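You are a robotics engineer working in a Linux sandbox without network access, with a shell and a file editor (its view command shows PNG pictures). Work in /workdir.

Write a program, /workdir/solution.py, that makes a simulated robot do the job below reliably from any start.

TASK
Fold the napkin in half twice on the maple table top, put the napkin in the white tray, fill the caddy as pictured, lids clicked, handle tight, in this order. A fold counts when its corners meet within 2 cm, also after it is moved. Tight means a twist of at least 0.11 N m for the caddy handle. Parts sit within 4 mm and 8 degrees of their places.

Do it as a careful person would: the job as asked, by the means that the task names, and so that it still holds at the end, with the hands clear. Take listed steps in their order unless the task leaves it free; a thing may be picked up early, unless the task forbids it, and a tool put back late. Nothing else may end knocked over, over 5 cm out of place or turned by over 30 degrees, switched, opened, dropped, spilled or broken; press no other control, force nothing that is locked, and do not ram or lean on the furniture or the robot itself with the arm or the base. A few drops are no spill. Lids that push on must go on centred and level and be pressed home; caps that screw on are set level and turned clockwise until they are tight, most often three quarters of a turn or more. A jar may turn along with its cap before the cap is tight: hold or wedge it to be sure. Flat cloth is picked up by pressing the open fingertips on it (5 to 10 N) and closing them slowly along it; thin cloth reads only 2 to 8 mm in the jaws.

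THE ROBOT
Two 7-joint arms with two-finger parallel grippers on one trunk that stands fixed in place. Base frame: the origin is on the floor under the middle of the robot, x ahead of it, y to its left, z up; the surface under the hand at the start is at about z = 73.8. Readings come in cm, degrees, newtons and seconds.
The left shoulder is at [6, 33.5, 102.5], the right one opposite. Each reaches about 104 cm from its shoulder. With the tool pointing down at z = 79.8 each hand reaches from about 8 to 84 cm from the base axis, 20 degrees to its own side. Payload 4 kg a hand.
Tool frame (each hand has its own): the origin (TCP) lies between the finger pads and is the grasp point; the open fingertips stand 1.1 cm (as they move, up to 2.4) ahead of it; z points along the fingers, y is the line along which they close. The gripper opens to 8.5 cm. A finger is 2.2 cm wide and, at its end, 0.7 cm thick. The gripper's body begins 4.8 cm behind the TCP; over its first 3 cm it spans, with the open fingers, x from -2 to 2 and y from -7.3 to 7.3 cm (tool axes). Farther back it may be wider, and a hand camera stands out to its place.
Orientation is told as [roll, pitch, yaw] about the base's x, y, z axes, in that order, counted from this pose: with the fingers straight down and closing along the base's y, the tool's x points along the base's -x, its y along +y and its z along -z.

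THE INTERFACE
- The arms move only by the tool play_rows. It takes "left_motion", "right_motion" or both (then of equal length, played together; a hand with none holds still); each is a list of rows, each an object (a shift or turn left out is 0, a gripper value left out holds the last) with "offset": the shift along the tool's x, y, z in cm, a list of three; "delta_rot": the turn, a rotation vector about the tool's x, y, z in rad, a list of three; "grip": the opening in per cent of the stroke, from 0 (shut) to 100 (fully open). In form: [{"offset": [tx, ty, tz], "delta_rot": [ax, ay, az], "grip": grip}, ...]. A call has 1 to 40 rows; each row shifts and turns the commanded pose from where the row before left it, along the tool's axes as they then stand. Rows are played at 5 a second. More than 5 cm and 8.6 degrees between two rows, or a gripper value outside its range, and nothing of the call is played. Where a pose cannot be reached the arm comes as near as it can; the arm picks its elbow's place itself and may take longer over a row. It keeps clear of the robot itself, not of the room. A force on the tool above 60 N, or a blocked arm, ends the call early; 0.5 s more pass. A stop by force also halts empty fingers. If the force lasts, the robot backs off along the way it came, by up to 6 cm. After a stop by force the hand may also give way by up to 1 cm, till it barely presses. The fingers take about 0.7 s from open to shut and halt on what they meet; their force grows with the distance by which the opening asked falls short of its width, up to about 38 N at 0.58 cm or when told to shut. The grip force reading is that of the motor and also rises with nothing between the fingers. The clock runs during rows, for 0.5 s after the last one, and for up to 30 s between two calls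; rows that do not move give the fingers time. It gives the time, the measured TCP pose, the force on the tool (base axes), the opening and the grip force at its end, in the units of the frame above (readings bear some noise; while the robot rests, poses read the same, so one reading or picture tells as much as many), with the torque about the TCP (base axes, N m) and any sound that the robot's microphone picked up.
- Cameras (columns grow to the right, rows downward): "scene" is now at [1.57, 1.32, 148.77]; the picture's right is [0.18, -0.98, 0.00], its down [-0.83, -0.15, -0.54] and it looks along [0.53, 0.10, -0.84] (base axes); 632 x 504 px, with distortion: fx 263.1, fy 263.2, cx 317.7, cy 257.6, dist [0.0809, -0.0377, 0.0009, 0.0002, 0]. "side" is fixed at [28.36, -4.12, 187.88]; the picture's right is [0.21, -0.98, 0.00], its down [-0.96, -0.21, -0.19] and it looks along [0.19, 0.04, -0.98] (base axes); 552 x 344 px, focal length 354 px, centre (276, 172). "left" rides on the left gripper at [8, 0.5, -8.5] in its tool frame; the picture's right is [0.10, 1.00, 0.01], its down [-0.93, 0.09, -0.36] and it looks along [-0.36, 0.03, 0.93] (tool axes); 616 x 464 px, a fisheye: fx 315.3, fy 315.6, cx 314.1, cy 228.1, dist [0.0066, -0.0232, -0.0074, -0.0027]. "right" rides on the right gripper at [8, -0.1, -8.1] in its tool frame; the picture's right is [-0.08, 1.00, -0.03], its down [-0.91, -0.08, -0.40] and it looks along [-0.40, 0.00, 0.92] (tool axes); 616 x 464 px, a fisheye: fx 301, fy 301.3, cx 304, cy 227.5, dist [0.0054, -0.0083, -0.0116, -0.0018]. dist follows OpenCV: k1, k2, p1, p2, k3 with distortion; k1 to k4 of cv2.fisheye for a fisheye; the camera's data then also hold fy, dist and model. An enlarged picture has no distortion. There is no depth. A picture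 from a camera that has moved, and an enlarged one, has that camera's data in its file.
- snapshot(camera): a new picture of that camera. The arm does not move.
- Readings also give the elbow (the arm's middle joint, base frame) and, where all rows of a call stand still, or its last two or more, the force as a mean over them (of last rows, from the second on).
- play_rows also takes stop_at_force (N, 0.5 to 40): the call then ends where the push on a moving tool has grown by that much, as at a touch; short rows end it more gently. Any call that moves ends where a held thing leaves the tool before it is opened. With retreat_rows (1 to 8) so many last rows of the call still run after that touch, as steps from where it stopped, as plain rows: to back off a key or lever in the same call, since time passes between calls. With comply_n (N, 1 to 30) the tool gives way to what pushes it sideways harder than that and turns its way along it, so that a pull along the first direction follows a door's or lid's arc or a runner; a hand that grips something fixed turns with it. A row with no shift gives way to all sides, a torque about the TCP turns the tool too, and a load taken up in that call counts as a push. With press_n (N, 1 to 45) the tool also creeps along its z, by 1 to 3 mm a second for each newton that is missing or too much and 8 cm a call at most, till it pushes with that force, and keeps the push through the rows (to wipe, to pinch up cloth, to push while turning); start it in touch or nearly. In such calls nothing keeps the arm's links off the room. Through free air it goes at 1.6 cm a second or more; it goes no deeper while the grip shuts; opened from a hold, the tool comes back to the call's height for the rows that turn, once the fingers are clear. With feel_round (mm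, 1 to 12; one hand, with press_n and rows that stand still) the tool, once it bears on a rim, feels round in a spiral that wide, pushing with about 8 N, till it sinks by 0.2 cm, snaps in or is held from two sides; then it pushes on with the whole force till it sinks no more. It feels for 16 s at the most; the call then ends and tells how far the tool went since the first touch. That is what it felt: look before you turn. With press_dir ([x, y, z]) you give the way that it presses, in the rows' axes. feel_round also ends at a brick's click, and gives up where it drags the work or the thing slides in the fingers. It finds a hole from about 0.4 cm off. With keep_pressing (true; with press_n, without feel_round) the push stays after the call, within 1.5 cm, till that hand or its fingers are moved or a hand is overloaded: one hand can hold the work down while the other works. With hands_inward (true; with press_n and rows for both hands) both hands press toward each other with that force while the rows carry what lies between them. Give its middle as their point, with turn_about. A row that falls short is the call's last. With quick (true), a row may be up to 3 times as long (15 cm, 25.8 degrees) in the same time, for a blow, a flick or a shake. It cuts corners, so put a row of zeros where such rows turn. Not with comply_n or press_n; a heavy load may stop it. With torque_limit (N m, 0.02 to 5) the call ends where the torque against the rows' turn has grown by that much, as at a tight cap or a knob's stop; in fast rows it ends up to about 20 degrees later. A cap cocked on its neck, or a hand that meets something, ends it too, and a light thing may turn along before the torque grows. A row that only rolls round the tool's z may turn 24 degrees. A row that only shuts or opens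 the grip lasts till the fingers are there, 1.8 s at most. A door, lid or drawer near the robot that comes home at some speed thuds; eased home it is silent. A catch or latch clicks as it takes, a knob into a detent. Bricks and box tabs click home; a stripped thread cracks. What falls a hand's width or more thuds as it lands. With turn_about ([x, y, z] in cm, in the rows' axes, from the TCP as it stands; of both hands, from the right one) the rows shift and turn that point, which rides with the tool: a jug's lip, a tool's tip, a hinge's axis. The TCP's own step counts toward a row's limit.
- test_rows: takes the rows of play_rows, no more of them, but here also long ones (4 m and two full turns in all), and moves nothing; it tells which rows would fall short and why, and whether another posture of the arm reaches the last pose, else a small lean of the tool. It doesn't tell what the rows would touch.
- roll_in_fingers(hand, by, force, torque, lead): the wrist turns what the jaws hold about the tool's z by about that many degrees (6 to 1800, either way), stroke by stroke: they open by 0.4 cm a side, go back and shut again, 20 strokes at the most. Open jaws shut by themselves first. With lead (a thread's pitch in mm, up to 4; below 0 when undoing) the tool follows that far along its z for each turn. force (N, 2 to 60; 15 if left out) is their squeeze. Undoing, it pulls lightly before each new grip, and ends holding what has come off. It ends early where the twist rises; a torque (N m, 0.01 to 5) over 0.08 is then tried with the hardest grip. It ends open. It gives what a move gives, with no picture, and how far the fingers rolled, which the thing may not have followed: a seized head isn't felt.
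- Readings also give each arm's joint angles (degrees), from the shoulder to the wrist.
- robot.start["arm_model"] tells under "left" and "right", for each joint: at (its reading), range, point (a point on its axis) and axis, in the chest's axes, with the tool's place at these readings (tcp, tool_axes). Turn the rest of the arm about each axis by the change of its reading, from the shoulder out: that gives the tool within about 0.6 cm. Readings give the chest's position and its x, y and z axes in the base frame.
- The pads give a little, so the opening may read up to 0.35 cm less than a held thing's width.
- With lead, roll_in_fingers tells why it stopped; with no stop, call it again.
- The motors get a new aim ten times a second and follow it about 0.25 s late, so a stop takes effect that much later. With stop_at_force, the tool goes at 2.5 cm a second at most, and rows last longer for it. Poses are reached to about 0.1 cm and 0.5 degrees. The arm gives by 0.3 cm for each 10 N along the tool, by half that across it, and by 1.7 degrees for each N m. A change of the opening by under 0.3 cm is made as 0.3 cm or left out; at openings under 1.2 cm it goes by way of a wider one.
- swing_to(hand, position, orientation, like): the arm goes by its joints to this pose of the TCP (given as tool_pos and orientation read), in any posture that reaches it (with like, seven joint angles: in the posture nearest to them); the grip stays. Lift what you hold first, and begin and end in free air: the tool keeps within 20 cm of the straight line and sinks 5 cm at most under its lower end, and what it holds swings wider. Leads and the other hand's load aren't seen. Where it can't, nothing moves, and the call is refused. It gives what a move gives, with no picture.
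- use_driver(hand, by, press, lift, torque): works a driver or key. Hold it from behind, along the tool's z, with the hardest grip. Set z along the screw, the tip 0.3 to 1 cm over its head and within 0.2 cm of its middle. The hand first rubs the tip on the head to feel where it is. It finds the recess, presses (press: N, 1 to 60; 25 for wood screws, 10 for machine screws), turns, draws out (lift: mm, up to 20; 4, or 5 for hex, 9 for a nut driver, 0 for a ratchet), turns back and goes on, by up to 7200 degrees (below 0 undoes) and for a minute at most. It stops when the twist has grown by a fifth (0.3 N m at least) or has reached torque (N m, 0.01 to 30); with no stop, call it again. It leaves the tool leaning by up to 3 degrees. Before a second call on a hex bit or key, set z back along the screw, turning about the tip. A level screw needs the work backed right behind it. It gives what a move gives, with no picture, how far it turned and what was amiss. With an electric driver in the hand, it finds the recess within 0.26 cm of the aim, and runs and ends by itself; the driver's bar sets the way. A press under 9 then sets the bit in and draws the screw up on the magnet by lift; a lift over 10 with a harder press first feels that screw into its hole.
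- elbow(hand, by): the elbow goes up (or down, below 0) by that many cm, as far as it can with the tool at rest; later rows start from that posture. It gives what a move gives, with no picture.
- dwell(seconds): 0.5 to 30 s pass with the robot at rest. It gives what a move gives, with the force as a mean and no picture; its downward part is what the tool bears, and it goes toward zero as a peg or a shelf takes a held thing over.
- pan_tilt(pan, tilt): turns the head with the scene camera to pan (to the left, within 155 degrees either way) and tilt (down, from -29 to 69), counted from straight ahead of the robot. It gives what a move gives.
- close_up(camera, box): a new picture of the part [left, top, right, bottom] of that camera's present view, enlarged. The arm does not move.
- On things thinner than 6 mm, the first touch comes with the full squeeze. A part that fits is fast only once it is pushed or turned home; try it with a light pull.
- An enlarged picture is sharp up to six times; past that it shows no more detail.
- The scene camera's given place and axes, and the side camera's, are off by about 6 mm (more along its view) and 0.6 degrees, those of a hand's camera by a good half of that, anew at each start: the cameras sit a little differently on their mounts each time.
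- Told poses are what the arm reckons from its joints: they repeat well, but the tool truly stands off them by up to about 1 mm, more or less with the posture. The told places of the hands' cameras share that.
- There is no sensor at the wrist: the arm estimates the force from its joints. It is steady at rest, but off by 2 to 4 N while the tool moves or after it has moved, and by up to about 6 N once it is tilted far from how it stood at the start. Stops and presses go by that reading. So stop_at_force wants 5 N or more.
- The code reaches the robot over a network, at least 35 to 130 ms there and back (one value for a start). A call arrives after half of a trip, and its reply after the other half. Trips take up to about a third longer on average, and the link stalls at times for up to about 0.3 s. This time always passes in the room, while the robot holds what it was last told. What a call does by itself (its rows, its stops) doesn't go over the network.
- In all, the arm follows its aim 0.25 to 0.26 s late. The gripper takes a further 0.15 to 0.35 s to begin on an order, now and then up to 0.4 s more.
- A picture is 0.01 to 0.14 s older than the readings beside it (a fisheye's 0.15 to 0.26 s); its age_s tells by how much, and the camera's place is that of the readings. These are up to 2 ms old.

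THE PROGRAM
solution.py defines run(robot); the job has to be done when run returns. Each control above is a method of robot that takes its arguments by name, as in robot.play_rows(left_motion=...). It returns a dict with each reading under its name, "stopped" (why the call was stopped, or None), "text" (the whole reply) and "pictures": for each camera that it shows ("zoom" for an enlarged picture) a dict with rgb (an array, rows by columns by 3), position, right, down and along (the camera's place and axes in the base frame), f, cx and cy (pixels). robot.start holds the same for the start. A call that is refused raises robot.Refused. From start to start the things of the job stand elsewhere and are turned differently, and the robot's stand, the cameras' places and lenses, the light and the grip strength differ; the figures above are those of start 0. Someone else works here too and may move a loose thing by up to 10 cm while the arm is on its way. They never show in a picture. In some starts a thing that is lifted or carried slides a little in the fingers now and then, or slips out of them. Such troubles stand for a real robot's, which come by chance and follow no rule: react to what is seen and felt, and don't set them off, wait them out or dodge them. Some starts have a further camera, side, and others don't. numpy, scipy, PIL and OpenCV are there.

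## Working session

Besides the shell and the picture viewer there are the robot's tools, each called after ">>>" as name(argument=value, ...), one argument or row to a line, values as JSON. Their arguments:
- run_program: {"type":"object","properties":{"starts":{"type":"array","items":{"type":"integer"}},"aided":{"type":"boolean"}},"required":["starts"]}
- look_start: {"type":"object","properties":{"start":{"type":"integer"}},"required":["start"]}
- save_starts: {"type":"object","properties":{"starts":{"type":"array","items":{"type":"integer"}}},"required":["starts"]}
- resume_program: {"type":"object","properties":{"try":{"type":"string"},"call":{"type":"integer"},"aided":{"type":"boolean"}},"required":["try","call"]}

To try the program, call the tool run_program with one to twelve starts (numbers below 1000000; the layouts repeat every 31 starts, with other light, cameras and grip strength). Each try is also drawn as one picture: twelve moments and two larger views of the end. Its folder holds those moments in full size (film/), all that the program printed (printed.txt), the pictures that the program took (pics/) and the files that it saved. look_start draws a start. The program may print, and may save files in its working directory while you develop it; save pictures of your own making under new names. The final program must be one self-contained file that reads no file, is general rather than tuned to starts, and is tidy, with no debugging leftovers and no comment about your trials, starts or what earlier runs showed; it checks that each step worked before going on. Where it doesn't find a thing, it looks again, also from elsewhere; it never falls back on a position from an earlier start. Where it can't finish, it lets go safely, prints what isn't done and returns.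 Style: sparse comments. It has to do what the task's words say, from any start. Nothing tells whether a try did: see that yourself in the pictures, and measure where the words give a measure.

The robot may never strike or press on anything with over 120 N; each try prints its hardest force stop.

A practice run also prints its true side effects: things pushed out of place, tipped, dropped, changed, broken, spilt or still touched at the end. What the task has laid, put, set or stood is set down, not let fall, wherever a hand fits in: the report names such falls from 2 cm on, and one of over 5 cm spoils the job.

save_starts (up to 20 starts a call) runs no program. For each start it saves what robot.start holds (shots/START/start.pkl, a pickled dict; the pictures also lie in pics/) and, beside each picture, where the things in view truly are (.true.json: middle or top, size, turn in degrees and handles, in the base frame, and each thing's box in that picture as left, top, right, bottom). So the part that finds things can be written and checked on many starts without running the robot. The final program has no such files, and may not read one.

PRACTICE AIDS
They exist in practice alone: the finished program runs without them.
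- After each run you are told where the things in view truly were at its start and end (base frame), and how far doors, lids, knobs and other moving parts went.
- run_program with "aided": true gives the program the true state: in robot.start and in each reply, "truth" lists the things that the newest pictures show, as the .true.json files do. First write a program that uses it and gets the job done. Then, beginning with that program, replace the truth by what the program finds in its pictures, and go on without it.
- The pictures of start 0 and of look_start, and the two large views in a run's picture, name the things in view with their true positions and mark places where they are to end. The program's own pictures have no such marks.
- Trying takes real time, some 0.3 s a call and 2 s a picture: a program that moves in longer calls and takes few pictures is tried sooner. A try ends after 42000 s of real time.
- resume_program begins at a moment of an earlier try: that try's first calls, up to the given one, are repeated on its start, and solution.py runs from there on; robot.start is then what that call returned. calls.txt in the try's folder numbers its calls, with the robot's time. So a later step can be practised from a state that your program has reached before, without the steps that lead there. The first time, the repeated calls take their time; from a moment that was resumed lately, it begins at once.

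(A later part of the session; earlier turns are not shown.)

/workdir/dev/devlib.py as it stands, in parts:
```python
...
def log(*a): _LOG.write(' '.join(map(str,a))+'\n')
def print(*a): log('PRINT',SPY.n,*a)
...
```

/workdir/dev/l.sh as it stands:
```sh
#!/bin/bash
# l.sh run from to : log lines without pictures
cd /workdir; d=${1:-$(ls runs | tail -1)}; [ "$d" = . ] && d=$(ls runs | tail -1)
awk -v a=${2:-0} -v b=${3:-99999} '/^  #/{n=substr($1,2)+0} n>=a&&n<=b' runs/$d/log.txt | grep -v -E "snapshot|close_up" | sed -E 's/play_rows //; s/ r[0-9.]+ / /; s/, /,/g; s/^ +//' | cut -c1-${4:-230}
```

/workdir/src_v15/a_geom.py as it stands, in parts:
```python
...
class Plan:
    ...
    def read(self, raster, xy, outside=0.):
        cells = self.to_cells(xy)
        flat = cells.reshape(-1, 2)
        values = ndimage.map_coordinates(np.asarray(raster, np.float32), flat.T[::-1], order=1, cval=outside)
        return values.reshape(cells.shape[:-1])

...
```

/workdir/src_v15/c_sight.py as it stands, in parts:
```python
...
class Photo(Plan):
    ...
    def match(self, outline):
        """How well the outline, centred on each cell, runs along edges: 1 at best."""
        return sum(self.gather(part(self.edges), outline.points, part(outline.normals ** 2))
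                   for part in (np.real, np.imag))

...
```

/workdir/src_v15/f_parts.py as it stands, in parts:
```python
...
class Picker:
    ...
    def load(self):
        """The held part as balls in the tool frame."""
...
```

```bash
cd /workdir && cat src/e_site.py
```

```text
ROUGH_TABLE_HEIGHT = 74.
STAND_FRONT = 17.
HANDLE, LYING_HANDLE = ('handle', 'wooden'), ('lying handle', 'wooden')
FINDERS = {'shaker': find_shakers, 'lid': find_lids}

Stance = collections.namedtuple('Stance', 'cost pos axes')

# A part's mark is the point on it that the pictures give; tipped is what a quarter turn makes of it.
Kind = collections.namedtuple('Kind', 'radius height length mark tipped')
KINDS = {'shaker': Kind(SHAKER_RADIUS, SHAKER_HEIGHT, 0, SHAKER_HEIGHT, None),
         'lid': Kind(LID_RADIUS, LID_HEIGHT, 0, LID_HEIGHT, None),
         'handle': Kind(HANDLE_RADIUS, HANDLE_LENGTH, 0, HANDLE_LENGTH, None),
         'lying shaker': Kind(SHAKER_RADIUS, 2 * SHAKER_RADIUS, SHAKER_HEIGHT, SHAKER_RADIUS, 'shaker'),
         'lying lid': Kind(LID_RADIUS, 2 * LID_RADIUS, LID_HEIGHT, LID_RADIUS, 'lid'),
         'lying handle': Kind(HANDLE_RADIUS, 2 * HANDLE_RADIUS, HANDLE_LENGTH, HANDLE_RADIUS, 'handle'),
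         'upturned lid': Kind(LID_RADIUS, LID_HEIGHT, 0, LID_HEIGHT, 'lying lid')}


def hand_balls(gap):
    """The hand as balls in the tool frame: x, y, z and radius."""
    reach, pad = tip_reach(gap), gap / 2
    finger = [(x, pad + 0.4 + 0.1 * z, reach - z, 0.45) for x in (-0.7, 0.7) for z in (0.45, 1.3, 2.2)]
    finger += [(0, pad + 0.8, reach - 3.4, 1.1), (0, pad + 1.5, reach - 5.2, 1.6), (0, 3.2 + pad / 2, -6.3, 2.)]
    half = np.array(finger + [(0, 1.6, -6.6, 2.)])
    body = [(0, 0, -12, 4.3), (0, 0, -18, 4.8), (0, 0, -24, 4.8), (0, 0, -30, 5.5), (-4.8, 0, -12.5, 2.2)]
    camera = [(8.6, 0, -9.7, 2.2), (6, 0, -12, 1.5), (5.5, 0, -18, 4.2), (5.8, 2.9, -16.3, 2.3), (5.8, -2.9, -16.3, 2.3)]
    return np.vstack([half, half * [1, -1, 1, 1], body, camera])


def part_posts(name, part):
    kind = KINDS[name[0]]
    end = max(0, kind.length / 2 - 1.2)
    return [(*(part.xy + s * way(part.yaw)), kind.radius + 0.3 * bool(s), part.foot + kind.height) for s in {-end, 0, end}]


def tilted(yaws, tilts):
    """All these yaws with all these leans about the line along which the fingers close."""
    yaws, tilts = (np.ravel(v).astype(float) for v in np.meshgrid(yaws, tilts))
    return yaws, (way(yaws) * tilts).T


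class Site:
    """What stands where on the table, and how the hands get about between it."""

    def __init__(self, bot):
        self.bot = bot
        self.ahead = bot.state['head pan, tilt'][0]
        self.table = self.caddy = self.tray = self.cloth = self.scene = self.arm = self.stood_at = None
        self.heap, self.refuted = [], []
        self.parts = {}
        self.fitted = {}

    def level(self, height):
        return self.table.z + height

    def well(self, colour):
        return self.caddy.xy + spun(WELLS[colour], self.caddy.yaw)

    def in_tray(self, xy, margin):
        return np.abs((xy - self.tray.xy) @ way(self.tray.yaw + np.array([0, 90]))).max(-1) < TRAY_HALF + margin

    def posts(self, skip=()):
        """Everything on the table as upright cylinders: x, y, radius and height."""
        posts = [post for name, part in self.parts.items() if name not in skip for post in part_posts(name, part)]
        posts += [(*(self.caddy.xy if name == HANDLE else self.well(name[1])), KINDS[name[0]].radius, top)
                  for name, top in self.fitted.items() if name not in skip]
        if 'caddy' not in skip:
            posts += [(*(self.caddy.xy + spun(offset, self.caddy.yaw)), 1.7, CADDY_HEIGHT)
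                      for offset in itertools.product(np.linspace(-5.1, 5.1, 5), repeat=2)]
        if 'tray' not in skip:
            rim = Outline.square(TRAY_HALF - 0.6, 0.3, 14).placed(self.tray.xy, self.tray.yaw)
            posts += [(p.real, p.imag, 0.8, TRAY_HEIGHT) for p in rim.points]
        if 'napkin' not in skip:
            posts += self.heap
        return np.reshape(posts, (-1, 4))

    def room(self, centres, radii, skip=()):
        """The distance from each ball to the nearest thing on the table."""
        heights = centres[..., 2] - self.table.z
        room = np.full(heights.shape, 30.)
        posts = self.posts(skip)
        flat = centres.reshape(-1, 3)[:, :2]
        posts = posts[np.all((posts[:, :2] > flat.min(0) - 10) & (posts[:, :2] < flat.max(0) + 10), axis=1)]
        for x, y, radius, top in posts:
            aside, above = np.hypot(centres[..., 0] - x, centres[..., 1] - y) - radius, heights - top
            room = np.minimum(room, np.hypot(np.maximum(aside, 0), np.maximum(above, 0))
                              + np.minimum(np.maximum(aside, above), 0))
        for foot, yaw in self.table.boards:
            behind, across = ((centres[..., :2] - foot) @ way(yaw + a) for a in (0, 90))
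            beyond = np.array([(BOARD_SLOPE * heights - behind - 0.5) * 0.89, behind - BOARD_FOOT,
                               np.abs(across) - BOARD_HALF - 0.5, heights - BOARD_HEIGHT])
            room = np.minimum(room, np.linalg.norm(np.maximum(beyond, 0), axis=0) + np.minimum(beyond.max(0), 0))
        return room - radii

    def room_at(self, xy, skip=()):
        return self.room(np.insert(np.asarray(xy, float), 2, self.table.z, axis=-1), 0., skip)

    def clearance(self, pos, axes, gap, skip=(), load=()):
        """The room that the hand and its load have at each of many poses."""
        balls = np.vstack([hand_balls(gap), *load])
        centres = pos[:, None] + np.einsum('nij,mj->nmi', axes, balls[:, :3])
        in_channel = np.clip(np.minimum(-self.table.local(centres)[..., 0], centres[..., 0] - STAND_FRONT), 0, None)
        over_table = np.hypot(np.maximum(centres[..., 2] - self.table.z, 0), in_channel) - balls[:, 3]
        over_table = np.where(balls[:, 2] < -4, over_table, 30)
        return np.minimum(self.room(centres, balls[:, 3], skip), over_table).min(1)

    def stances(self, arm, point, depth, yaws, leans, gap, skip=(), best_lean=0.):
        """Poses that have the point this deep along the fingers, each with a cost for strain and lack of room."""
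        axes = tool(yaws, leans)
        pos = point - axes[..., 2] * depth
        room = self.clearance(pos, axes, gap, skip)
        cost = (arm.strain(pos, axes, yaws) + 0.6 * np.linalg.norm(leans - best_lean, axis=1)
                + 80 * np.maximum(0, 0.5 - room) + 5 * np.maximum(0, 2 - room))
        return [Stance(*stance) for stance in zip(cost, pos, axes)]

    def stance(self, *arguments, **options):
        return min(self.stances(*arguments, **options), key=lambda stance: stance.cost)

    def route(self, arm, pos, R, gap=None, skip=(), load=()):
        """Poses that lead up, across and down to a pose; a longer way would also clear a shaker that has been moved."""
        widest, lowest = max(arm.gap, gap or 0), min(arm.pos[2], pos[2])
        if norm((pos - arm.pos)[:2]) > 6:
            balls = np.vstack([hand_balls(widest), *load])
            lowest = max(lowest, *(self.level(SHAKER_HEIGHT + 0.7) + (balls[:, 3] - balls[:, :3] @ axes[2]).max() for axes in (arm.axes, R)))
        for z in lowest + np.arange(0, 42, 1.5):
            first = arm.within_reach(at(arm.pos, max(z, arm.pos[2])), arm.axes)
            last = arm.within_reach(at(pos, max(z, pos[2])), R)
            across = arm.detour(last, R, (first, arm.axes), 1.5)
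            room = self.clearance(*map(np.array, zip(*across)), widest, skip, load)
            if room.min() > 1:
                break
        poses = arm.path(first) if norm(first - arm.pos) > 0.1 else []
        poses += poses[-1:] + arm.detour(last, R, (first, arm.axes), 3.5 if len(load) else 4.5)
        return poses + (poses[-1:] + arm.path(pos, R, start=poses[-1]) if norm(last - pos) > 0.1 else [])

    def travel(self, arm, pos, R, gap=None, skip=(), load=()):
        for _ in range(2):
            poses = self.route(arm, pos, R, gap, skip, load)
            stopped = arm.play(arm.rows(poses + poses[-1:] * 2, gap))
            if stopped and len(load):
                raise Trouble(stopped)
            if norm(arm.pos - pos) < 0.8 and angle_between(arm.axes, R) < 2.5:
                return
            blocked = norm(arm.force) > 9
            self.unwind(arm, pos, R)
            if blocked:
                break
        raise Trouble(f'the {arm.name} hand does not reach its place')

    def unwind(self, arm, pos, R):
        """Take up a fresh posture high above a pose."""
        arm.move(arm.within_reach(at(arm.pos, max(arm.pos[2], self.level(30))), arm.axes))
        with contextlib.suppress(Trouble):
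            arm.swing(arm.within_reach(at(pos, max(pos[2], self.level(34))), R), R)

    def parking(self, arm):
        bearing = arm.side * 38 + self.ahead * (1.5 if arm.side * self.ahead > 0 else 0.5)
        return at(arm.shoulder[:2] + 35 * way(bearing), ROUGH_TABLE_HEIGHT + 33), tool(bearing + 180)

    def park(self, *arms):
        """Take the hands out of the head camera's view."""
        motions = {}
        for arm in arms or self.bot.arms:
            pos, R = self.parking(arm)
            if norm(arm.pos - pos) > 2:
                motions[arm] = arm.rows(self.route(arm, pos, R) if self.tray else arm.path(pos, R))
        if motions:
            self.bot.play(motions)
        for arm in motions:
            if arm.joints[5] < 0 or arm.joints[1] < -10 or norm(arm.pos - self.parking(arm)[0]) > 5:
                self.unwind(arm, *self.parking(arm))

    def explore(self):
        """Find the table, the caddy and the tray, turning the head where they are not in view."""
        straight = self.ahead
        for pan in (0, -30, 30, -60, 60):
            self.ahead = straight + pan
            self.park()
            self.bot.call('pan_tilt', pan=self.ahead, tilt=53)
            self.scene = view = self.bot.panorama()
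            self.bot.whites['scene'] = view.white = white_of(view.rgb)
            self.table = Table(view, ROUGH_TABLE_HEIGHT)
            self.bot.wood = view.wood = self.table.wood
            if self.take_stock():
                self.arm = min(self.bot.arms, key=lambda arm: norm(self.caddy.xy - arm.shoulder[:2]) + 8 * arm.side)
                return
        raise Trouble('the caddy and the tray are not to be seen')

    def survey(self):
        self.park()
        self.scene = self.bot.panorama()
        self.take_stock()

    def take_stock(self):
        view, table = self.scene, self.table
        caddy = find_caddy(view, table.spot(28, 35), 42, self.level(CADDY_HEIGHT), table.in_view) or self.caddy
        tray = find_tray(view, table.spot(28, 70), 48, self.level(TRAY_HEIGHT), table.in_view) or self.tray
        if not (caddy and tray):
            return False
        self.caddy, self.tray = caddy, tray
        known, self.parts = self.parts, {}
        for name, part in known.items():
            seen = name[0] not in FINDERS and part.score > 0.5 and self.sight(view, name, part.xy, 2., part.foot)
            if seen:
                self.parts[name] = part._replace(xy=seen.xy)
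        self.add_sightings(view, table.spot(28, table.local(caddy.xy)[1] + 10), 42)
        self.cloth = Cloth(self, view, table.spot(24, table.local(tray.xy)[1] - 18), 44)
        self.heap = self.cloth.posts()
        return True

    def look_at_tray(self):
        view = self.bot.zoom('scene', at(self.tray.xy, self.table.z), 26)
        tray = find_tray(view, self.tray.xy, 28, self.level(TRAY_HEIGHT), self.table.in_view)
        if tray and tray.score > 0.62:
            self.tray = tray

    def look_at_cloth(self, middle, radius=22):
        self.cloth = Cloth(self, self.bot.zoom('scene', at(middle, self.table.z), radius), middle, radius + 8)
        self.heap = self.cloth.posts()
        if self.cloth.area < 20:
            raise Trouble('the napkin is not to be seen')

    def sight(self, view, name, middle, radius, foot=0., allowed=None):
        """Where a picture shows this part round about a place, or None."""
        (kind, colour), allowed = name, allowed or within(middle, radius)
        z = self.level(foot + KINDS[kind].mark)
        if name == HANDLE:
            seen = find_upright_handle(view, middle, radius, z)
        elif kind == 'lying shaker':
            seen = find_lying_shaker(view, middle, radius, z, allowed, colour)
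        elif KINDS[kind].length:
            seen = find_lying(view, middle, radius, z, allowed, LID_PROFILE if colour in HUES else HANDLE_PROFILE, colour)
        else:
            found = FINDERS[kind.split()[-1]](view, middle, radius + 4, z, allowed)
            seen = next((part for part in found if hue_gap(part.shade, colour) < 40), None)
        return seen and seen._replace(foot=foot)

    def state_of(self, name):
        """The name under which a part is known, whichever way up it is, or None."""
        return next((other for other in (*self.parts, *self.fitted)
                     if other[1] == name[1] and other[0].split()[-1] == name[0].split()[-1]), None)

    def add_sightings(self, view, middle, half):
        """Note the parts in a picture that are not yet known."""
        for kind, find in FINDERS.items():
            seen = by_colour(find(view, middle, half, self.level(KINDS[kind].mark), self.unclaimed))
            self.parts.update({(kind, colour): part for colour, part in seen.items() if not self.state_of((kind, colour))})
        self.add_fallen(view, HANDLE, middle, half)

    def add_fallen(self, view, name, middle, half):
        """Look for a missing part on its side, also on top of the caddy."""
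        if self.state_of(name):
            return
        lying = (f'lying {name[0].split()[-1]}', name[1])
        seen = [(lying, self.sight(view, lying, middle, half, 0., self.off_tray))]
        if name[1] in HUES or self.stood_at is not None:
            seen.append((lying, self.sight(view, lying, self.caddy.xy, CADDY_HALF, CADDY_HEIGHT, self.on_caddy)))
        if name[1] not in HUES and self.stood_at is not None:
            seen.append((HANDLE, self.sight(view, HANDLE, self.stood_at, 12)))
        name, part = max(seen, key=lambda pair: pair[1].score if pair[1] else 0)
        if part:
            self.parts[name] = part

    def unclaimed(self, view, xy, z):
        """Which places on a level are in view and do not show a thing that is known already."""
        free = self.table.in_view(view, xy, z)
        claims = [(self.caddy.xy, CADDY_HALF, CADDY_HEIGHT), (self.tray.xy, TRAY_HALF, TRAY_HEIGHT)]
        claims += [(part.xy, 1.7, height) for name, part in self.parts.items() if name != LYING_HANDLE
                   for height in np.arange(KINDS[name[0]].height, 0, -1.4)]
        claims += [(self.well(name[1]), 1.7, height) for name, top in self.fitted.items() if name != HANDLE
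                   for height in (top, top - 2)]
        for middle, radius, height in claims:
            seen_at = view.eye[:2] + (middle - view.eye[:2]) * (view.eye[2] - z) / (view.eye[2] - self.level(height))
            free &= np.linalg.norm(xy - seen_at, axis=-1) > radius
        return free & (self.table.local(xy)[..., 1] < self.table.local(self.tray.xy)[1] + 5)

    def unrefuted(self, xy):
        return np.all([np.linalg.norm(xy - spot, axis=-1) > 2.5 for spot in self.refuted], axis=0)

    def off_tray(self, view, xy, z):
        """A strip of wood between the tray and the napkin can look like the handle."""
        return self.unclaimed(view, xy, z) & ~self.in_tray(xy, 4.) & self.unrefuted(xy)

    def on_caddy(self, view, xy, z):
        return within(self.caddy.xy, CADDY_HALF + 1)(view, xy, z) & self.unrefuted(xy)

    def bareness(self, spots, radius):
        """The share of bare wood round each spot."""
        photo = Photo(self.scene, self.caddy.xy, 45, self.table.z, 0.25)
        return photo.read(photo.mean(np.abs(photo.tint - self.table.wood) < 0.16, radius), spots)

    def feel_table(self):
        """Find the table's height by touching a bare spot beside the caddy."""
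        arm, table = self.arm, self.table
        spots = Plan(self.caddy.xy, 30, 1.5).xy
        bare = self.bareness(spots, 4.5)
        room = np.minimum(self.room_at(spots), table.local(spots).min(2))
        worth = (60 * bare + 3 * np.minimum(room, 7) - 0.1 * np.linalg.norm(spots - table.spot(16, 36), axis=2)
                 - np.maximum(0, np.abs(np.linalg.norm(spots - arm.shoulder[:2], axis=2) - 50) - 16))
        spot = spots[np.unravel_index(worth.argmax(), worth.shape)]
        _, pos, R = self.stance(arm, at(spot, table.z), tip_reach(0), *tilted(range(0, 360, 15), [0]), 0)
        self.travel(arm, pos + 9 * UP, R, 0)
        arm.move(pos + 4 * UP, R)
        if not arm.move(pos - 4 * UP, R, speed=0.4, stop_at_force=6):
            raise Trouble('the table top was not felt')
        table.z = arm.tip[2]
        arm.shift(5 * UP)

    def landmarks(self, view):
        """Where a picture shows the rings and the round parts."""
        marks, top = {}, self.level(CADDY_HEIGHT)
        caddy = find_caddy(view, self.caddy.xy, 12, top, within(self.caddy.xy, 3))
        for colour in WELLS if caddy else ():
            xy, _, share = snap(view, RING, caddy.xy + spun(WELLS[colour], caddy.yaw), 0, top, 0.2, turns=False)
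            marks['ring', colour] = at(xy, top), share
        for name, part in self.parts.items():
            top = self.level(KINDS[name[0]].mark)
            if name[0] in FINDERS and view.sees(at(part.xy, top), 40):
                for seen in FINDERS[name[0]](view, part.xy, 6, top, within(part.xy, 2.5))[:1]:
                    marks[name] = at(seen.xy, top), seen.score
        return {name: view.project(point) for name, (point, share) in marks.items() if share > 0.7}

    def calibrate(self):
        """Look at the caddy from several sides and find how the cameras truly sit on their mounts."""
        arm, bot = self.arm, self.bot
        crowd = np.mean([self.caddy.xy] + [part.xy for part in self.parts.values()], axis=0)
        shots = [(0, self.scene, self.landmarks(self.scene))]
        for roll, height, share in ((-100, 20, 0.6), (-40, 11, 0.), (20, 22, 1.), (100, 13, 0.2)):
            point = at(self.caddy.xy + share * (crowd - self.caddy.xy), self.level(height))
            outward = arm.bearing(point)
            yaws, tilts = np.meshgrid(outward + 180 + roll + np.array([-15, 0, 15]), np.arange(0, 31, 5))
            _, pos, R = self.stance(arm, point, 0, yaws.ravel(), np.outer(tilts, way(outward)), STROKE)
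            self.travel(arm, pos, R, STROKE)
            view = bot.look(arm.name)
            if len(shots) == 1:
                bot.whites[arm.name] = view.white = self.cast_of(view)
            shots.append((1, view, self.landmarks(view)))
        errors = adjust_mounts(shots, self.caddy, self.parts, self.table.z)
        bot.errors['scene'], bot.errors[arm.name] = errors
        self.scene = self.scene.remounted(errors[0], self.scene.axes)
        self.table = Table(self.scene, self.table.z)
        self.take_stock()

    def cast_of(self, view):
        """A camera's colour cast, from how it shows the bare wood."""
        photo = Photo(self.scene, view.eye, 14, self.table.z, 0.5)
        rgb = view.sample(photo.points(self.table.z))
        shades = tint(rgb[(np.abs(photo.tint - self.table.wood) < 0.1) & (rgb.max(2) < 250) & (rgb.max(2) > 70)])
        return np.median(shades.real) + 1j * np.median(shades.imag) - self.table.wood if len(shades) else 0j


def adjust_mounts(shots, caddy, parts, table):
    """The mounting errors of the head's and the hand's camera that make all pictures agree."""
    names = [name for name in parts if name[0] in FINDERS]

    def misses(guess):
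        places = {('ring', colour): at(guess[12:14] + spun(well, guess[14]), table + CADDY_HEIGHT)
                  for colour, well in WELLS.items()}
        places.update({name: at(xy, table + KINDS[name[0]].mark) for name, xy in zip(names, guess[15:].reshape(-1, 2))})
        result = [guess[:12] / np.repeat([0.7, 0.6, 0.4, 0.35], 3)]
        for camera, view, marks in shots:
            view = view.remounted(guess[6 * camera:6 * camera + 6], view.axes)
            result += [(view.project(places[name]) - pixel) / 0.6 for name, pixel in marks.items()]
        return np.concatenate(result)

    guess = np.concatenate([np.zeros(12), caddy.xy, [caddy.yaw]] + [parts[name].xy for name in names])
    for loss in ('soft_l1', 'cauchy'):
        guess = optimize.least_squares(misses, guess, loss=loss, f_scale=2.5).x
    log('calib', guess[:12], 'rms', np.sqrt(np.mean(misses(guess)[12:] ** 2)) * 0.6, [len(s[2]) for s in shots])  # DEV
    return guess[:6], guess[6:12]
```

```bash
cd /workdir && cat src/b_robot.py; cat dev/fake.py; grep -A3 "^ *76\b" runs/139_start22/calls.txt | cut -c1-600; grep "#76 " runs/139_start22/log.txt
```

```text
STROKE = 8.5
UPPER_ARM, FOREARM, WRIST = 42.1, 31.5, 30.95
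CROUCH, STRETCH = 26., 72.


class Arm:
    """Readings and kinematics of one arm."""

    def __init__(self, bot, name, model):
        self.bot, self.name = bot, name
        self.side = 1 if name == 'left' else -1
        pivots = np.array(model['point']) + bot.state['chest position']
        self.shoulder = at(pivots[0], pivots[1][2])

    def reading(self, key):
        return np.array(self.bot.state[f'{self.name}_{key}'], float)

    pos = property(lambda self: self.reading('tool_pos'))
    joints = property(lambda self: self.reading('joint angles'))
    force = property(lambda self: self.reading('force'))
    gap = property(lambda self: float(self.reading('finger_gap')))
    tip = property(lambda self: self.pos + self.axes[:, 2] * tip_reach(self.gap))
    other = property(lambda self: self.bot.right if self.side > 0 else self.bot.left)

    @property
    def axes(self):
        return Rotation.from_euler('xyz', self.reading('orientation'), degrees=True).as_matrix() @ TOOL_DOWN

    def stretch(self, pos, R):
        return norm(pos - WRIST * R[:, 2] - self.shoulder)

    def bearing(self, pos, R=TOOL_DOWN):
        return heading(at(pos, 0) - WRIST * R[:, 2] - self.shoulder)

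    def roll_of(self, pos, R):
        """The wrist's roll at a pose, roughly; its stops lie near +-175 degrees."""
        return wrap(yaw_and_lean(R)[0] - self.bearing(pos, R) - self.side * 174)

    def strain(self, pos, axes, yaws):
        """How awkward each of many poses is for the arm."""
        wrists = pos - WRIST * axes[..., 2] - self.shoulder
        stretch = np.linalg.norm(wrists, axis=-1)
        bearing = np.arctan2(wrists[..., 1], wrists[..., 0])
        roll = np.abs(wrap(yaws - np.degrees(bearing) - self.side * 174))
        crook = np.arccos(np.clip((stretch ** 2 + FOREARM ** 2 - UPPER_ARM ** 2) / (2 * stretch * FOREARM), -1, 1))
        slope = np.arcsin(wrists[..., 2] / stretch) - crook
        forearm = np.stack([np.cos(slope) * np.cos(bearing), np.cos(slope) * np.sin(bearing), np.sin(slope)], -1)
        bend = np.degrees(np.arccos(np.clip((forearm * axes[..., 2]).sum(-1), -1, 1)))
        return (5 * np.maximum(0, stretch - 70) + 60 * np.maximum(0, stretch - STRETCH)
                + 6 * np.maximum(0, 32 - stretch) + 60 * np.maximum(0, CROUCH - stretch)
                + 2 * np.maximum(0, roll - 130) + 0.03 * roll + 6 * np.maximum(0, bend - 108))

    def within_reach(self, pos, R):
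        """The nearest pose on the same level that the arm reaches."""
        wrist = pos - WRIST * R[:, 2] - self.shoulder
        limits = np.sqrt(np.maximum(0, np.square([CROUCH, STRETCH]) - wrist[2] ** 2))
        return pos + at(unit(wrist[:2]) * np.clip(norm(wrist[:2]), *limits) - wrist[:2], 0)

    def detour(self, pos, R, start, speed):
        """A path that bends round the shoulder where the wrist would come too near to it."""
        poses = [start]
        for point, axes in self.path(pos, R, start, speed):
            poses += self.path(self.within_reach(point, axes), axes, poses[-1], 4.9)
        return poses[1:]

    def path(self, pos, R=None, start=None, speed=4.5, rows=None):
        """Poses on a straight line, the wrist rolling the way round that its stops allow."""
        p0, R0 = start or (self.pos, self.axes)
        pos, R = np.asarray(pos, float), R0 if R is None else R
        (yaw0, lean0), (yaw1, lean1) = yaw_and_lean(R0), yaw_and_lean(R)
        roll0 = self.roll_of(p0, R0)
        if angle_between(R0, self.axes) < 20:
            roll0 += 360 * round((-self.side * self.joints[6] - roll0) / 360)
        swung = wrap(self.bearing(pos, R) - self.bearing(p0, R0))
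        sweep = wrap(yaw1 - yaw0)
        roll1 = roll0 + sweep - swung
        if abs(roll1) > 180 and abs(sweep) > 2:
            sweep -= 360 * np.sign(roll1)
        swing = norm(lean1 - lean0)
        least = int(np.ceil(max(1, norm(pos - p0) / speed, np.hypot(abs(sweep) + 0.4 * swing, swing) / 8)))
        n = max(least, rows or 0)
        return [(p0 + (pos - p0) * s, tool(yaw0 + sweep * s, lean0 + (lean1 - lean0) * s))
                for s in np.arange(1, n + 1) / n]

    def rows(self, poses, gaps=None):
        p0, R0 = self.pos, self.axes
        rows = []
        for i, (p, R) in enumerate(poses):
            rows.append({'offset': (R0.T @ (p - p0)).tolist(), 'delta_rot': rotvec(R0.T @ R).tolist()})
            if gaps is not None:
                rows[-1]['grip'] = float(np.clip(100 * np.broadcast_to(gaps, len(poses))[i] / STROKE, 0, 100))
            p0, R0 = p, R
        return rows

    def play(self, rows, **options):
        return self.bot.play({self: rows}, **options)

    def move(self, pos, R=None, gap=None, speed=4.5, settle=0, **options):
        poses = self.path(pos, R, speed=speed)
        return self.play(self.rows(poses + poses[-1:] * settle, gap), **options)

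    def shift(self, by, **options):
        return self.move(self.pos + by, **options)

    def grip(self, gap):
        return self.play([{'grip': float(np.clip(100 * gap / STROKE, 0, 100))}])

    def raise_elbow(self):
        if abs(self.joints[2]) > 12:
            with contextlib.suppress(Trouble):
                self.bot.call('elbow', hand=self.name, by=25)

    def swing(self, pos, R):
        """Go to a pose by the joints, into the posture with the elbow up."""
        angles = Rotation.from_matrix(R @ TOOL_DOWN).as_euler('xyz', degrees=True)
        posture = [-self.side * self.bearing(pos, R), 30, 0, 70, 0, 80, -self.side * self.roll_of(pos, R)]
        self.bot.call('swing_to', hand=self.name, position=pos.tolist(), orientation=angles.tolist(), like=posture)


class Bot:
    """The robot's controls with its latest readings."""

    def __init__(self, robot):
        self.robot = robot
        self.state = dict(robot.start)
        self.left, self.right = self.arms = [Arm(self, n, robot.start['arm_model'][n]) for n in ('left', 'right')]
        self.views = {name: View(p) for name, p in robot.start['pictures'].items()}
        self.mounts = {a.name: (a.axes.T @ (self.views[a.name].eye - a.pos), self.views[a.name].axes @ a.axes)
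                       for a in self.arms}
        self.errors = {camera: np.zeros(6) for camera in self.views}
        self.whites = {camera: 0j for camera in self.views}
        self.wood = 0j
        self.clicks = 0

    def call(self, control, **arguments):
        try:
            reply = getattr(self.robot, control)(**arguments)
        except self.robot.Refused as refusal:
            raise Trouble(f'the robot refused a move: {refusal}') from refusal
        self.state.update(reply)
        self.clicks += bool(re.search(r'heard.*(snap|click)', reply.get('text') or ''))
        return reply

    def play(self, motions, **options):
        """Play rows of one or both arms; gives why they were stopped, or None."""
        count = max(len(rows) for rows in motions.values())
        for first in range(0, count, 40):
            parts = {f'{arm.name}_motion': (rows + [{}] * (count - len(rows)))[first:first + 40]
                     for arm, rows in motions.items()}
            stopped = self.call('play_rows', **parts, **options)['stopped']
            if stopped:
                return stopped
        return None

    def move_both(self, goals, speed=4.5, gap=None, **options):
        n = max(len(arm.path(*goal, speed=speed)) for arm, goal in goals.items())
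        return self.play({arm: arm.rows(arm.path(*goal, rows=n), gap) for arm, goal in goals.items()}, **options)

    def wait(self, seconds):
        self.call('dwell', seconds=seconds)

    def look(self, camera):
        self.views[camera] = View(self.call('snapshot', camera=camera)['pictures'][camera])
        return self.corrected(camera, self.views[camera])

    def corrected(self, camera, view):
        view = view.remounted(self.errors[camera], self.lens(camera).axes)
        view.white, view.wood = self.whites[camera], self.wood
        return view

    def lens(self, camera):
        """The camera's present geometry as told, without taking a picture."""
        view = copy.copy(self.views[camera])
        if camera in self.mounts:
            arm = getattr(self, camera)
            view.eye, view.axes = arm.pos + arm.axes @ self.mounts[camera][0], self.mounts[camera][1] @ arm.axes.T
        return view

    def enlarge(self, camera, middle, share):
        size = self.views[camera].size
        half = size * share / 2
        middle = np.clip(middle, half, size - half)
        box = [int(round(v)) for v in (*(middle - half), *(middle + half))]
        return self.corrected(camera, View(self.call('close_up', camera=camera, box=box)['pictures']['zoom']))

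    def zoom(self, camera, point, radius):
        lens = self.lens(camera)
        offset = np.asarray(point) - lens.eye
        depth = norm(offset) if camera in self.mounts else (offset @ lens.axes[2]) ** 2 / norm(offset)
        share = np.clip(2 * lens.focal[0] * np.arctan(radius / depth) / lens.size[1], 1 / 6, 0.9)
        return self.enlarge(camera, lens.project(point), share)

    def panorama(self):
        whole, share = self.look('scene'), 0.27
        middles = np.array(list(itertools.product((-1.5, -0.5, 0.5, 1.5), (0.5, -0.5)))) * 0.88 * share * whole.size
        return stitch(whole, [self.enlarge('scene', whole.centre + middle, share) for middle in middles])
# offline site from the true places: fake(k)
exec(open('/workdir/dev/vw.py').read()); exec(open('/workdir/dev/truth.py').read())
class Fake2:
    Refused=KeyError
    def __init__(s,k): s.start=pickle.load(open(f'/workdir/shots/{k}/start.pkl','rb'))
def fake(k,parts=False):
    T=truth(k); site=Site(Bot(Fake2(k))); t=T['maple table top']; tb=site.table=Table.__new__(Table)
    tb.z=t['top'][2]; tb.yaw=wrap(t['yaw']+90,180); tb.inward,tb.leftward=way(tb.yaw),way(tb.yaw+90)
    tb.corner=np.array(t['top'][:2])-tb.inward*t['size'][1]/2-tb.leftward*t['size'][0]/2; tb.boards=[]
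    g=lambda n:Sighting(np.array((T[n].get('centre') or T[n]['top'])[:2]),T[n].get('yaw',0))
    site.caddy=g('sprinkle caddy'); site.tray=g([n for n in T if 'tray' in n][0])
    site.cloth=types.SimpleNamespace(spots=np.zeros((1,2)))
    site.arm=site.bot.right
    for n in T if parts else ():
        if 'shaker' in n: site.parts['lid' if 'lid' in n else 'shaker',n.split()[0]]=g(n)
        if n=='caddy handle': site.parts[LYING_HANDLE]=g(n)
    return site,Folder(Picker(site)),T
76 201.2 s play_rows
77 202.6 s play_rows
78 203.6 s play_rows
79 205.8 s play_rows
  #76 play_rows  r18.6 t201.2 L [23.82, 50.61, 88.68] [13.5, -13.4, 180.0] F[0.2, -0.4, -2.5] g0.39 j[-176, -56, -88, 118, -41, 86, 106] R [53.44, 22.52, 88.81] [4.6, -8.1, 15.1] F[0.7, 0.2, -0.1] g1.69 j[46, 62, -12, 35, 12, 75, 142] 
```

```bash
cd /workdir && cat > dev/j1.py <<'E'
import re,glob,sys,collections
for d in sorted(glob.glob('runs/1[123]*')):
    try: L=open(d+'/log.txt').read().split('\n')
    except: continue
    out=[]
    for l in L:
        m=re.match(r'  #(\d+)',l)
        if not m: continue
        for h,j in re.findall(r'([LR]) \[[^j]*j\[([^\]]*)\]',l):
            j=list(map(int,j.split(',')))
            if abs(j[0])>150 or (j[1]<-35): out.append(f'{m[1]}{h}{j[:3]}')
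    if out: print(d[5:],len(out),' '.join(out[:4]).replace(', ',','), sum('cannot carry' in l for l in L), sum('not reach' in l for l in L))
E
python3 dev/j1.py; grep -l "not reach its place" runs/1[23]*/log.txt | tr '\n' ' '
```

```text
110_start29 13 255R[-144,-64,-138] 257R[-144,-64,-138] 258R[-144,-63,-138] 259R[-144,-57,-138] 0 0
112_start29 2 220L[77,-44,70] 221L[77,-45,70] 0 0
113_start17 2 199R[72,-36,76] 200R[72,-36,76] 2 0
113_start3 25 78L[-153,-61,-134] 80L[-151,-65,-135] 85L[-127,-48,-126] 90L[-126,-46,-124] 0 0
114_start3 7 138L[-153,-67,-139] 141L[-120,-43,-137] 143L[-118,-42,-138] 146L[-158,-27,-87] 0 0
115_start23 31 205R[-148,-57,-128] 207R[-146,-61,-130] 208R[-146,-61,-130] 209R[-146,-59,-129] 0 0
116_start0 10 199L[66,-41,73] 200L[66,-41,73] 279L[-120,-36,-123] 280L[-163,-74,-135] 0 0
116_start29 20 164R[-145,-63,-137] 166R[-149,-66,-137] 168R[-150,-68,-139] 169R[-150,-68,-139] 0 0
120_start30 7 290L[112,-44,136] 291L[122,-63,139] 293L[123,-67,139] 295L[124,-68,140] 0 0
120_start4 2 231R[64,-48,66] 232R[63,-48,66] 0 0
122_start11 12 115R[-160,-66,-136] 117R[-157,-69,-136] 122R[-138,-52,-131] 127R[-134,-53,-118] 0 0
122_start20 2 359L[77,-42,71] 360L[77,-42,71] 0 0
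122_start24 2 258L[77,-43,71] 259L[78,-42,71] 0 0
122_start28 2 269R[73,-40,74] 270R[73,-40,74] 1 0
127_start21 2 219R[78,-36,77] 220R[78,-36,77] 0 0
131_start21 2 251R[79,-36,77] 252R[79,-36,77] 0 0
135_start27 2 277L[64,-41,73] 278L[64,-41,73] 0 0
136_start27 2 277L[66,-45,69] 278L[66,-45,69] 0 0
138_start5 18 117L[-151,-64,-132] 119L[-151,-65,-132] 124L[-129,-50,-123] 129L[-125,-48,-117] 0 0
139_start0 10 99L[-163,-73,-138] 101L[-164,-73,-137] 103L[-164,-75,-139] 104L[-164,-75,-139] 0 0
139_start1 2 218R[71,-46,68] 219R[71,-46,67] 0 0
139_start13 9 114R[-120,-36,-123] 115R[-166,-75,-136] 117R[-166,-74,-135] 119R[-166,-75,-135] 0 0
139_start22 6 75L[-175,-31,-106] 76L[-176,-56,-88] 81L[-168,-41,-77] 162L[-175,-47,-117] 2 1
139_start25 8 198L[175,-69,91] 199L[176,-56,96] 201L[175,-57,96] 202L[175,-55,94] 0 1
139_start3 16 96L[-154,-69,-141] 98L[-158,-74,-142] 100L[-159,-76,-144] 101L[-159,-76,-144] 0 0
139_start5 25 98R[-105,-39,-120] 99L[-155,-62,-145] 99R[-148,-73,-132] 101R[-148,-73,-132] 0 0
runs/139_start22/log.txt runs/139_start25/log.txt 
```

```bash
cd /workdir && f(){ dev/l.sh $1 $2 $3 400 | sed -E 's/F\[[^]]*\] //g; s/\.[0-9]+([],])/\1/g' | cut -c1-200; echo; }; f 139_start0 94 108; f 139_start25 190 204; f 139_start13 111 116
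```

```text
#94  t220.7 L [41,13,110] [5,8,127] g0.23 j[-28,23,-74,86,16,80,8] R [43,-8,110] [0,-10,94] g0.2 j[6,18,-29,78,-1,81,-118] 
#95 {'stop_at_force': 5} t228.6 L [40,23,109] [5,8,127] g0.23 j[-54,21,-83,91,12,81,24] stopped in row 36 (left hand): the force on the tool changed by as much as was asked; the commanded pose now lie
stretched 21.3 -> 31.1 pull 3.0 1
#96  t229.4 L [40,23,109] [5,8,127] g0.2 j[-53,21,-83,91,12,81,23] 
#97  t232.1 L [28,20,110] [-0,-0,127] g0.2 j[-79,14,-122,102,12,85,8] R [30,-10,110] [0,-0,95] g0.2 j[12,4,-31,93,2,83,-128] 
#98  t235.2 L [28,19,81] [8,-5,127] g0.2 j[-122,-35,-127,130,-42,47,79] R [30,-10,81] [0,0,95] g0.2 j[25,29,-22,126,22,29,-148] 
#99  t240.5 L [59,22,80] [25,-15,123] g0.2 j[-163,-73,-138,39,-39,107,62] R [61,-8,80] [18,-0,95] g0.2 j[16,71,-24,34,16,94,-114] 
NAP 5 call 100 0.8
#101  t242.3 L [61,23,80] [22,-13,124] g0.2 j[-164,-73,-137,36,-40,106,61] R [63,-7,80] [12,-0,95] g0.2 j[15,69,-24,38,18,87,-114] 
NAP 6 call 102 0.8
#103  t244.0 L [61,22,77] [22,-13,124] g0.2 j[-164,-75,-139,38,-40,102,62] R [63,-7,79] [11,0,95] g0.2 j[15,69,-23,38,18,86,-114] 
#104  t245.6 L [61,22,77] [22,-13,124] g3.19 j[-164,-75,-139,38,-40,102,62] R [63,-7,79] [11,0,95] g3.19 j[15,69,-23,38,18,86,-114] 
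#105  t247.1 L [63,23,79] [22,-13,124] g3.19 j[-169,-78,-140,22,-41,110,56] R [66,-7,81] [12,0,95] g3.19 j[18,74,-22,23,18,96,-111] 
#106  t248.6 L [62,23,87] [22,-13,124] g3.19 j[-168,-72,-138,23,-41,117,56] R [64,-8,89] [11,0,95] g3.19 j[17,67,-22,24,16,102,-111] 
#107  t253.3 L [26,60,107] [0,0,-126] g3.19 j[-173,-26,-88,95,-26,87,33] R [35,-51,107] [0,-0,147] g3.19 j[-68,9,-41,95,6,79,-6] 
#108  t254.9 L [26,61,107] [0,0,-126] g3.19 j[-174,-26,-88,94,-26,87,33] 

#190 {'press_n': 7} t406.3 R [50,-15,76] [0,0,-177] g0.15 j[9,45,-19,99,22,39,-38] 
pinched 1 [('right',[7,30],0.15)]
#191  t407.7 R [50,-15,80] [0,0,-177] g0.15 j[8,42,-20,98,20,44,-37] 
#192  t416.1 R [33,2,121] [1,1,-48] g0.15 j[25,26,-54,50,22,110,64] 
#193  t422.4 R [72,-6,85] [1,1,-47] g0.15 j[14,72,-42,22,38,90,103] 
NAP 13 call 194 0.34
#195  t424.8 R [72,-6,95] [4,-9,-47] g0.15 j[18,63,-37,24,42,92,101] 
NAP 14 call 196 0.28
take -142 (4,14,True) proper
#197  t426.0 R [70,-6,95] [2,-5,-47] g0.15 j[17,63,-42,24,42,95,100] 
#198  t429.9 L [47,3,87] [-0,0,137] g4.8 j[175,-69,91,90,-111,-90,137] 
#199  t431.1 L [47,3,95] [-0,0,138] g4.8 j[176,-56,96,83,-124,-89,145] 
#200 swing_to REFUSED it found no way there; nothing moved
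#201  t431.9 L [47,3,94] [0,0,138] g4.8 j[175,-57,96,84,-123,-88,145] 
#202  t433.0 L [47,3,98] [0,0,138] g4.8 j[175,-55,94,80,-125,-92,147] 
#203 swing_to REFUSED it found no way there; nothing moved
PRINT 203 the left hand does not reach its place; looking again
#204  t436.1 R [70,-6,78] [-0,0,-48] g0.15 j[13,74,-40,34,40,80,97] 

#111 {'stop_at_force': 5} t272.6 L [45,10,109] [-0,15,83] g0.23 j[0,18,-28,79,-5,80,71] stopped in row 4 (left hand): the force on the tool changed by as much as was asked; the commanded pose now lies
stretched 20.5 -> 30.9 pull 2.7 2
#112  t273.3 L [45,10,109] [-0,14,83] g0.23 j[0,18,-28,79,-5,80,70] 
#113  t275.2 L [32,9,109] [0,0,83] g0.23 j[13,7,-32,90,4,84,51] R [29,-21,109] [0,0,-130] g0.2 j[-56,-18,-58,102,-16,88,49] 
#114  t278.4 L [32,9,80] [0,0,83] g0.23 j[24,31,-22,122,22,31,33] R [29,-21,80] [-6,-4,-130] g0.2 j[-120,-36,-123,131,-46,47,82] 
#115  t283.6 L [62,6,80] [12,0,83] g0.23 j[17,69,-24,37,18,88,66] R [60,-24,80] [-25,-16,-126] g0.2 j[-166,-75,-136,34,-41,110,59] 
NAP 11 call 116 0.86
```

```bash
cd /workdir && f(){ dev/l.sh $1 $2 $3 400 | sed -E 's/F\[[^]]*\] //g; s/\.[0-9]+([],])/\1/g' | cut -c1-200; echo; }; f 139_start0 109 110; f 139_start25 120 189 | grep -E " L \[" | tail -12 | cut -c1-90; f 139_start25 205 215 | cut -c1-170; grep -h "swing_to" runs/1[23]*/log.txt | grep -c REFUSED;  grep -h "swing_to" runs/1[23]*/log.txt | wc -l; python3 -c "
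import pickle; s=pickle.load(open('shots/0/start.pkl','rb')); print(s['arm_model']['left']['range'], s['arm_model']['right']['range'])"
```

```text
#109 swing_to  t260.4 L [26,61,107] [0,0,-126] g3.19 j[-68,6,-16,94,2,80,-2] 

#163  t354.3 L [38,12,74] [60,-0,-172] g6.01 j[-46,79,-43,129,-85,14,105] 
#164 {'stop_at_force': 10} t357.3 L [39,7,74] [60,0,-172] g6.01 j[-32,76,-39,129,-113,23,1
#165  t360.6 L [39,6,77] [60,-0,-172] g6.01 j[-33,73,-43,130,-113,20,122] 
#167  t363.2 L [39,8,75] [60,0,-173] g0.2 j[-37,77,-42,129,-106,18,122] 
#169  t364.4 L [39,8,76] [60,0,-172] g0.2 j[-38,75,-44,130,-106,17,120] 
#170  t365.2 L [40,9,76] [60,0,-172] g0.2 j[-40,77,-47,128,-102,13,116] 
#176  t382.7 L [44,-18,77] [-17,21,-171] g0.2 j[54,76,-40,38,-119,-92,87] R [59,-18,76] [-
#178  t384.8 L [44,-18,77] [-17,20,-171] g1.52 j[54,76,-40,38,-119,-92,87] R [59,-18,77] [
#179  t386.6 L [43,-20,81] [-17,20,-171] g4.49 j[57,74,-41,34,-119,-96,89] R [59,-21,79] [
#180  t387.5 L [43,-20,87] [-17,20,-171] g4.49 j[58,71,-41,28,-120,-102,94] R [59,-21,85] 
#181  t395.1 L [33,54,107] [0,-0,-141] g4.49 j[74,-16,99,98,-164,-80,163] R [33,-54,106] [
#182  t395.9 L [33,54,107] [0,-0,-141] g4.49 j[74,-16,99,98,-164,-80,163] 
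#205  t437.4 R [70,-6,78] [-0,0,-48] g3.17 j[13,74,-41,34,40,80,97] 
#206  t438.9 R [70,-4,80] [-0,0,-48] g3.17 j[17,75,-40,26,39,85,98] 
#207  t440.3 R [69,-4,88] [-0,0,-47] g3.17 j[18,70,-40,22,37,93,100] 
#208  t445.3 R [33,-54,106] [-0,0,142] g3.19 j[-49,6,-11,96,1,78,-1] 
#209  t448.4 L [33,54,106] [0,-0,-141] g4.8 j[84,-47,68,98,-137,-100,127] 
#210  t449.2 L [33,54,106] [0,0,-141] g4.8 j[84,-47,68,98,-137,-100,127] 
#211 swing_to REFUSED it found no way there; nothing moved

11
57
[[-175.0, 175.0], [-126.0, 126.0], [-175.0, 175.0], [2.0, 145.0], [-175.0, 175.0], [-117.0, 117.0], [-175.0, 175.0]] [[-175.0, 175.0], [-126.0, 126.0], [-175.0, 175.0], [2.0, 145.0], [-175.0, 175.0], [-117.0, 117.0], [-175.0, 175.0]]
```

```bash
cd /workdir && cat > dev/sw.py <<'E'
import re,glob,sys,collections
for d in sorted(glob.glob('runs/'+sys.argv[1])):
    try: L=open(d+'/log.txt').read().split('\n')
    except: continue
    J={}; out=[]
    for l in L:
        m=re.match(r'  #(\d+)',l)
        if not m: continue
        new=dict(re.findall(r'([LR]) \[[^j]*j\[([^\]]*)\]',l))
        if 'swing_to' in l:
            bad=[h+j.replace(' ','') for h,j in J.items() if int(j.split(',')[5])<0 or int(j.split(',')[1])<-10]
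            out.append(m[1]+' '+' '.join(bad)+(' REFUSED' if 'REFUSED' in l else '>ok' if all(int(j.split(',')[5])>0 and int(j.split(',')[1])>-10 for j in new.values()) else '>'+str(new)))
        J.update(new)
    if out: print(d[5:],' | '.join(out))
E
python3 dev/sw.py '1[23]*' | cut -c1-200 | tail -32; python3 -c "
import pickle; s=pickle.load(open('shots/0/start.pkl','rb')); print(s['arm_model']['left'])"
```

```text
120_start6 170 L76,-22,90,98,22,83,-25>ok
120_start9 163 L76,-14,101,98,14,80,-15>ok
122_start11 143 R-158,-33,-80,94,-33,92,42>ok | 217 R76,-25,88,98,25,84,-28>ok
122_start20 361 L77,-42,71,98,40,97,-49>ok
122_start24 260 L78,-42,71,98,40,97,-49>ok
122_start25 196 L2,6,46,97,175,-79,-174>ok
122_start28 271 R73,-40,74,97,39,95,-46>ok
127_start21 221 R78,-36,77,98,35,91,-41>ok
128_start28 262 R68,-15,102,97,-165,-80,165 REFUSED
129_start28 262 R67,-15,100,98,-165,-80,164 REFUSED
131_start21 253 R79,-36,77,98,35,92,-42>ok
132_start28 286 R67,-15,100,98,-165,-80,164>ok
133_start28 268 R66,-15,100,98,-165,-79,164>ok
134_start28 268 R68,-17,99,97,-163,-80,162>ok
135_start27 279 L64,-41,73,98,39,95,-47>ok
136_start27 279 L66,-45,69,97,42,99,-52>ok
137_start28 268 R68,-15,101,98,-165,-80,164>ok
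138_start12 244 R79,-17,94,98,18,81,-19>ok
138_start17 102 L-79,10,-59,104,175,-81,175>ok
138_start5 145 L-165,-37,-76,94,-36,95,47>ok | 242 L-162,-25,-90,94,-25,86,33>ok
138_start6 205 L77,-28,84,98,28,86,-32>ok
139_start0 109 L-174,-26,-88,94,-26,87,33>ok | 310 L67,-43,71,97,41,97,-49>ok
139_start1 220 R71,-46,67,98,43,101,-54>ok
139_start13 125 R-176,-27,-88,95,-27,87,35>ok | 127 R-176,-27,-88,95,-27,87,35>ok | 213 L82,-31,81,97,31,88,-36>ok
139_start15 172 R74,-17,98,97,-163,-81,162>ok
139_start17 223 R69,-25,87,98,25,84,-28>ok
139_start22 82 L-168,-41,-77,101,-25,102,96>ok | 169 L-175,-61,-103,114,-51,86,140>ok | 171 L-168,-39,-90,95,-30,108,125>ok | 241  REFUSED | 244  REFUSED
139_start25 183 L74,-16,99,98,-164,-80,163 REFUSED | 200 L176,-56,96,83,-124,-89,145 REFUSED | 203 L175,-55,94,80,-125,-92,147 REFUSED | 211 L84,-47,68,98,-137,-100,127 REFUSED | 223 L175,-59,93,82,-1
139_start3 106 L-158,-22,-94,94,-22,85,29>ok | 179 L-158,-27,-87,95,-27,87,35>ok | 227 R79,-39,75,97,37,93,-44>ok
139_start30 316 R41,13,80,98,167,-81,-162>ok
139_start5 106 L-155,-62,-145,65,-33,93,112 R-157,-27,-86,94,-27,88,36>ok | 143 L-163,-24,-91,94,-24,86,32>ok | 176 L-165,-18,-101,95,-18,82,25>ok | 226 L16,46,116,97,138,-103,-124 REFUSED | 238 L17,4
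139_start6 187 L78,-19,96,97,20,82,-21>ok
{'at': [1.74, 21.79, -38.76, 83.0, 13.64, 79.89, 139.09], 'range': [[-175.0, 175.0], [-126.0, 126.0], [-175.0, 175.0], [2.0, 145.0], [-175.0, 175.0], [-117.0, 117.0], [-175.0, 175.0]], 'point': [[6.0, 33.0, -12.84], [6.02, 33.54, 0.0], [13.84, 33.94, 19.54], [21.26, 33.22, 39.22], [36.4, 19.3, 35.74], [44.27, 12.46, 33.89], [44.28, 12.43, 17.15]], 'axis': [[0.0, 0.0, -1.0], [0.0303, 0.9995, 0.0], [0.371, -0.0112, 0.9286], [0.6047, 0.7618, -0.2324], [0.7447, -0.6443, -0.1742], [0.6542, 0.7563, -0.0001], [0.0011, -0.001, -1.0]], 'slides': [False, False, False, False, False, False, False], 'tcp': [44.29, 12.42, 2.94], 'tool_axes': [[-1.0, -0.0008, -0.001], [-0.0008, 1.0, -0.001], [0.0011, -0.001, -1.0]]}
```

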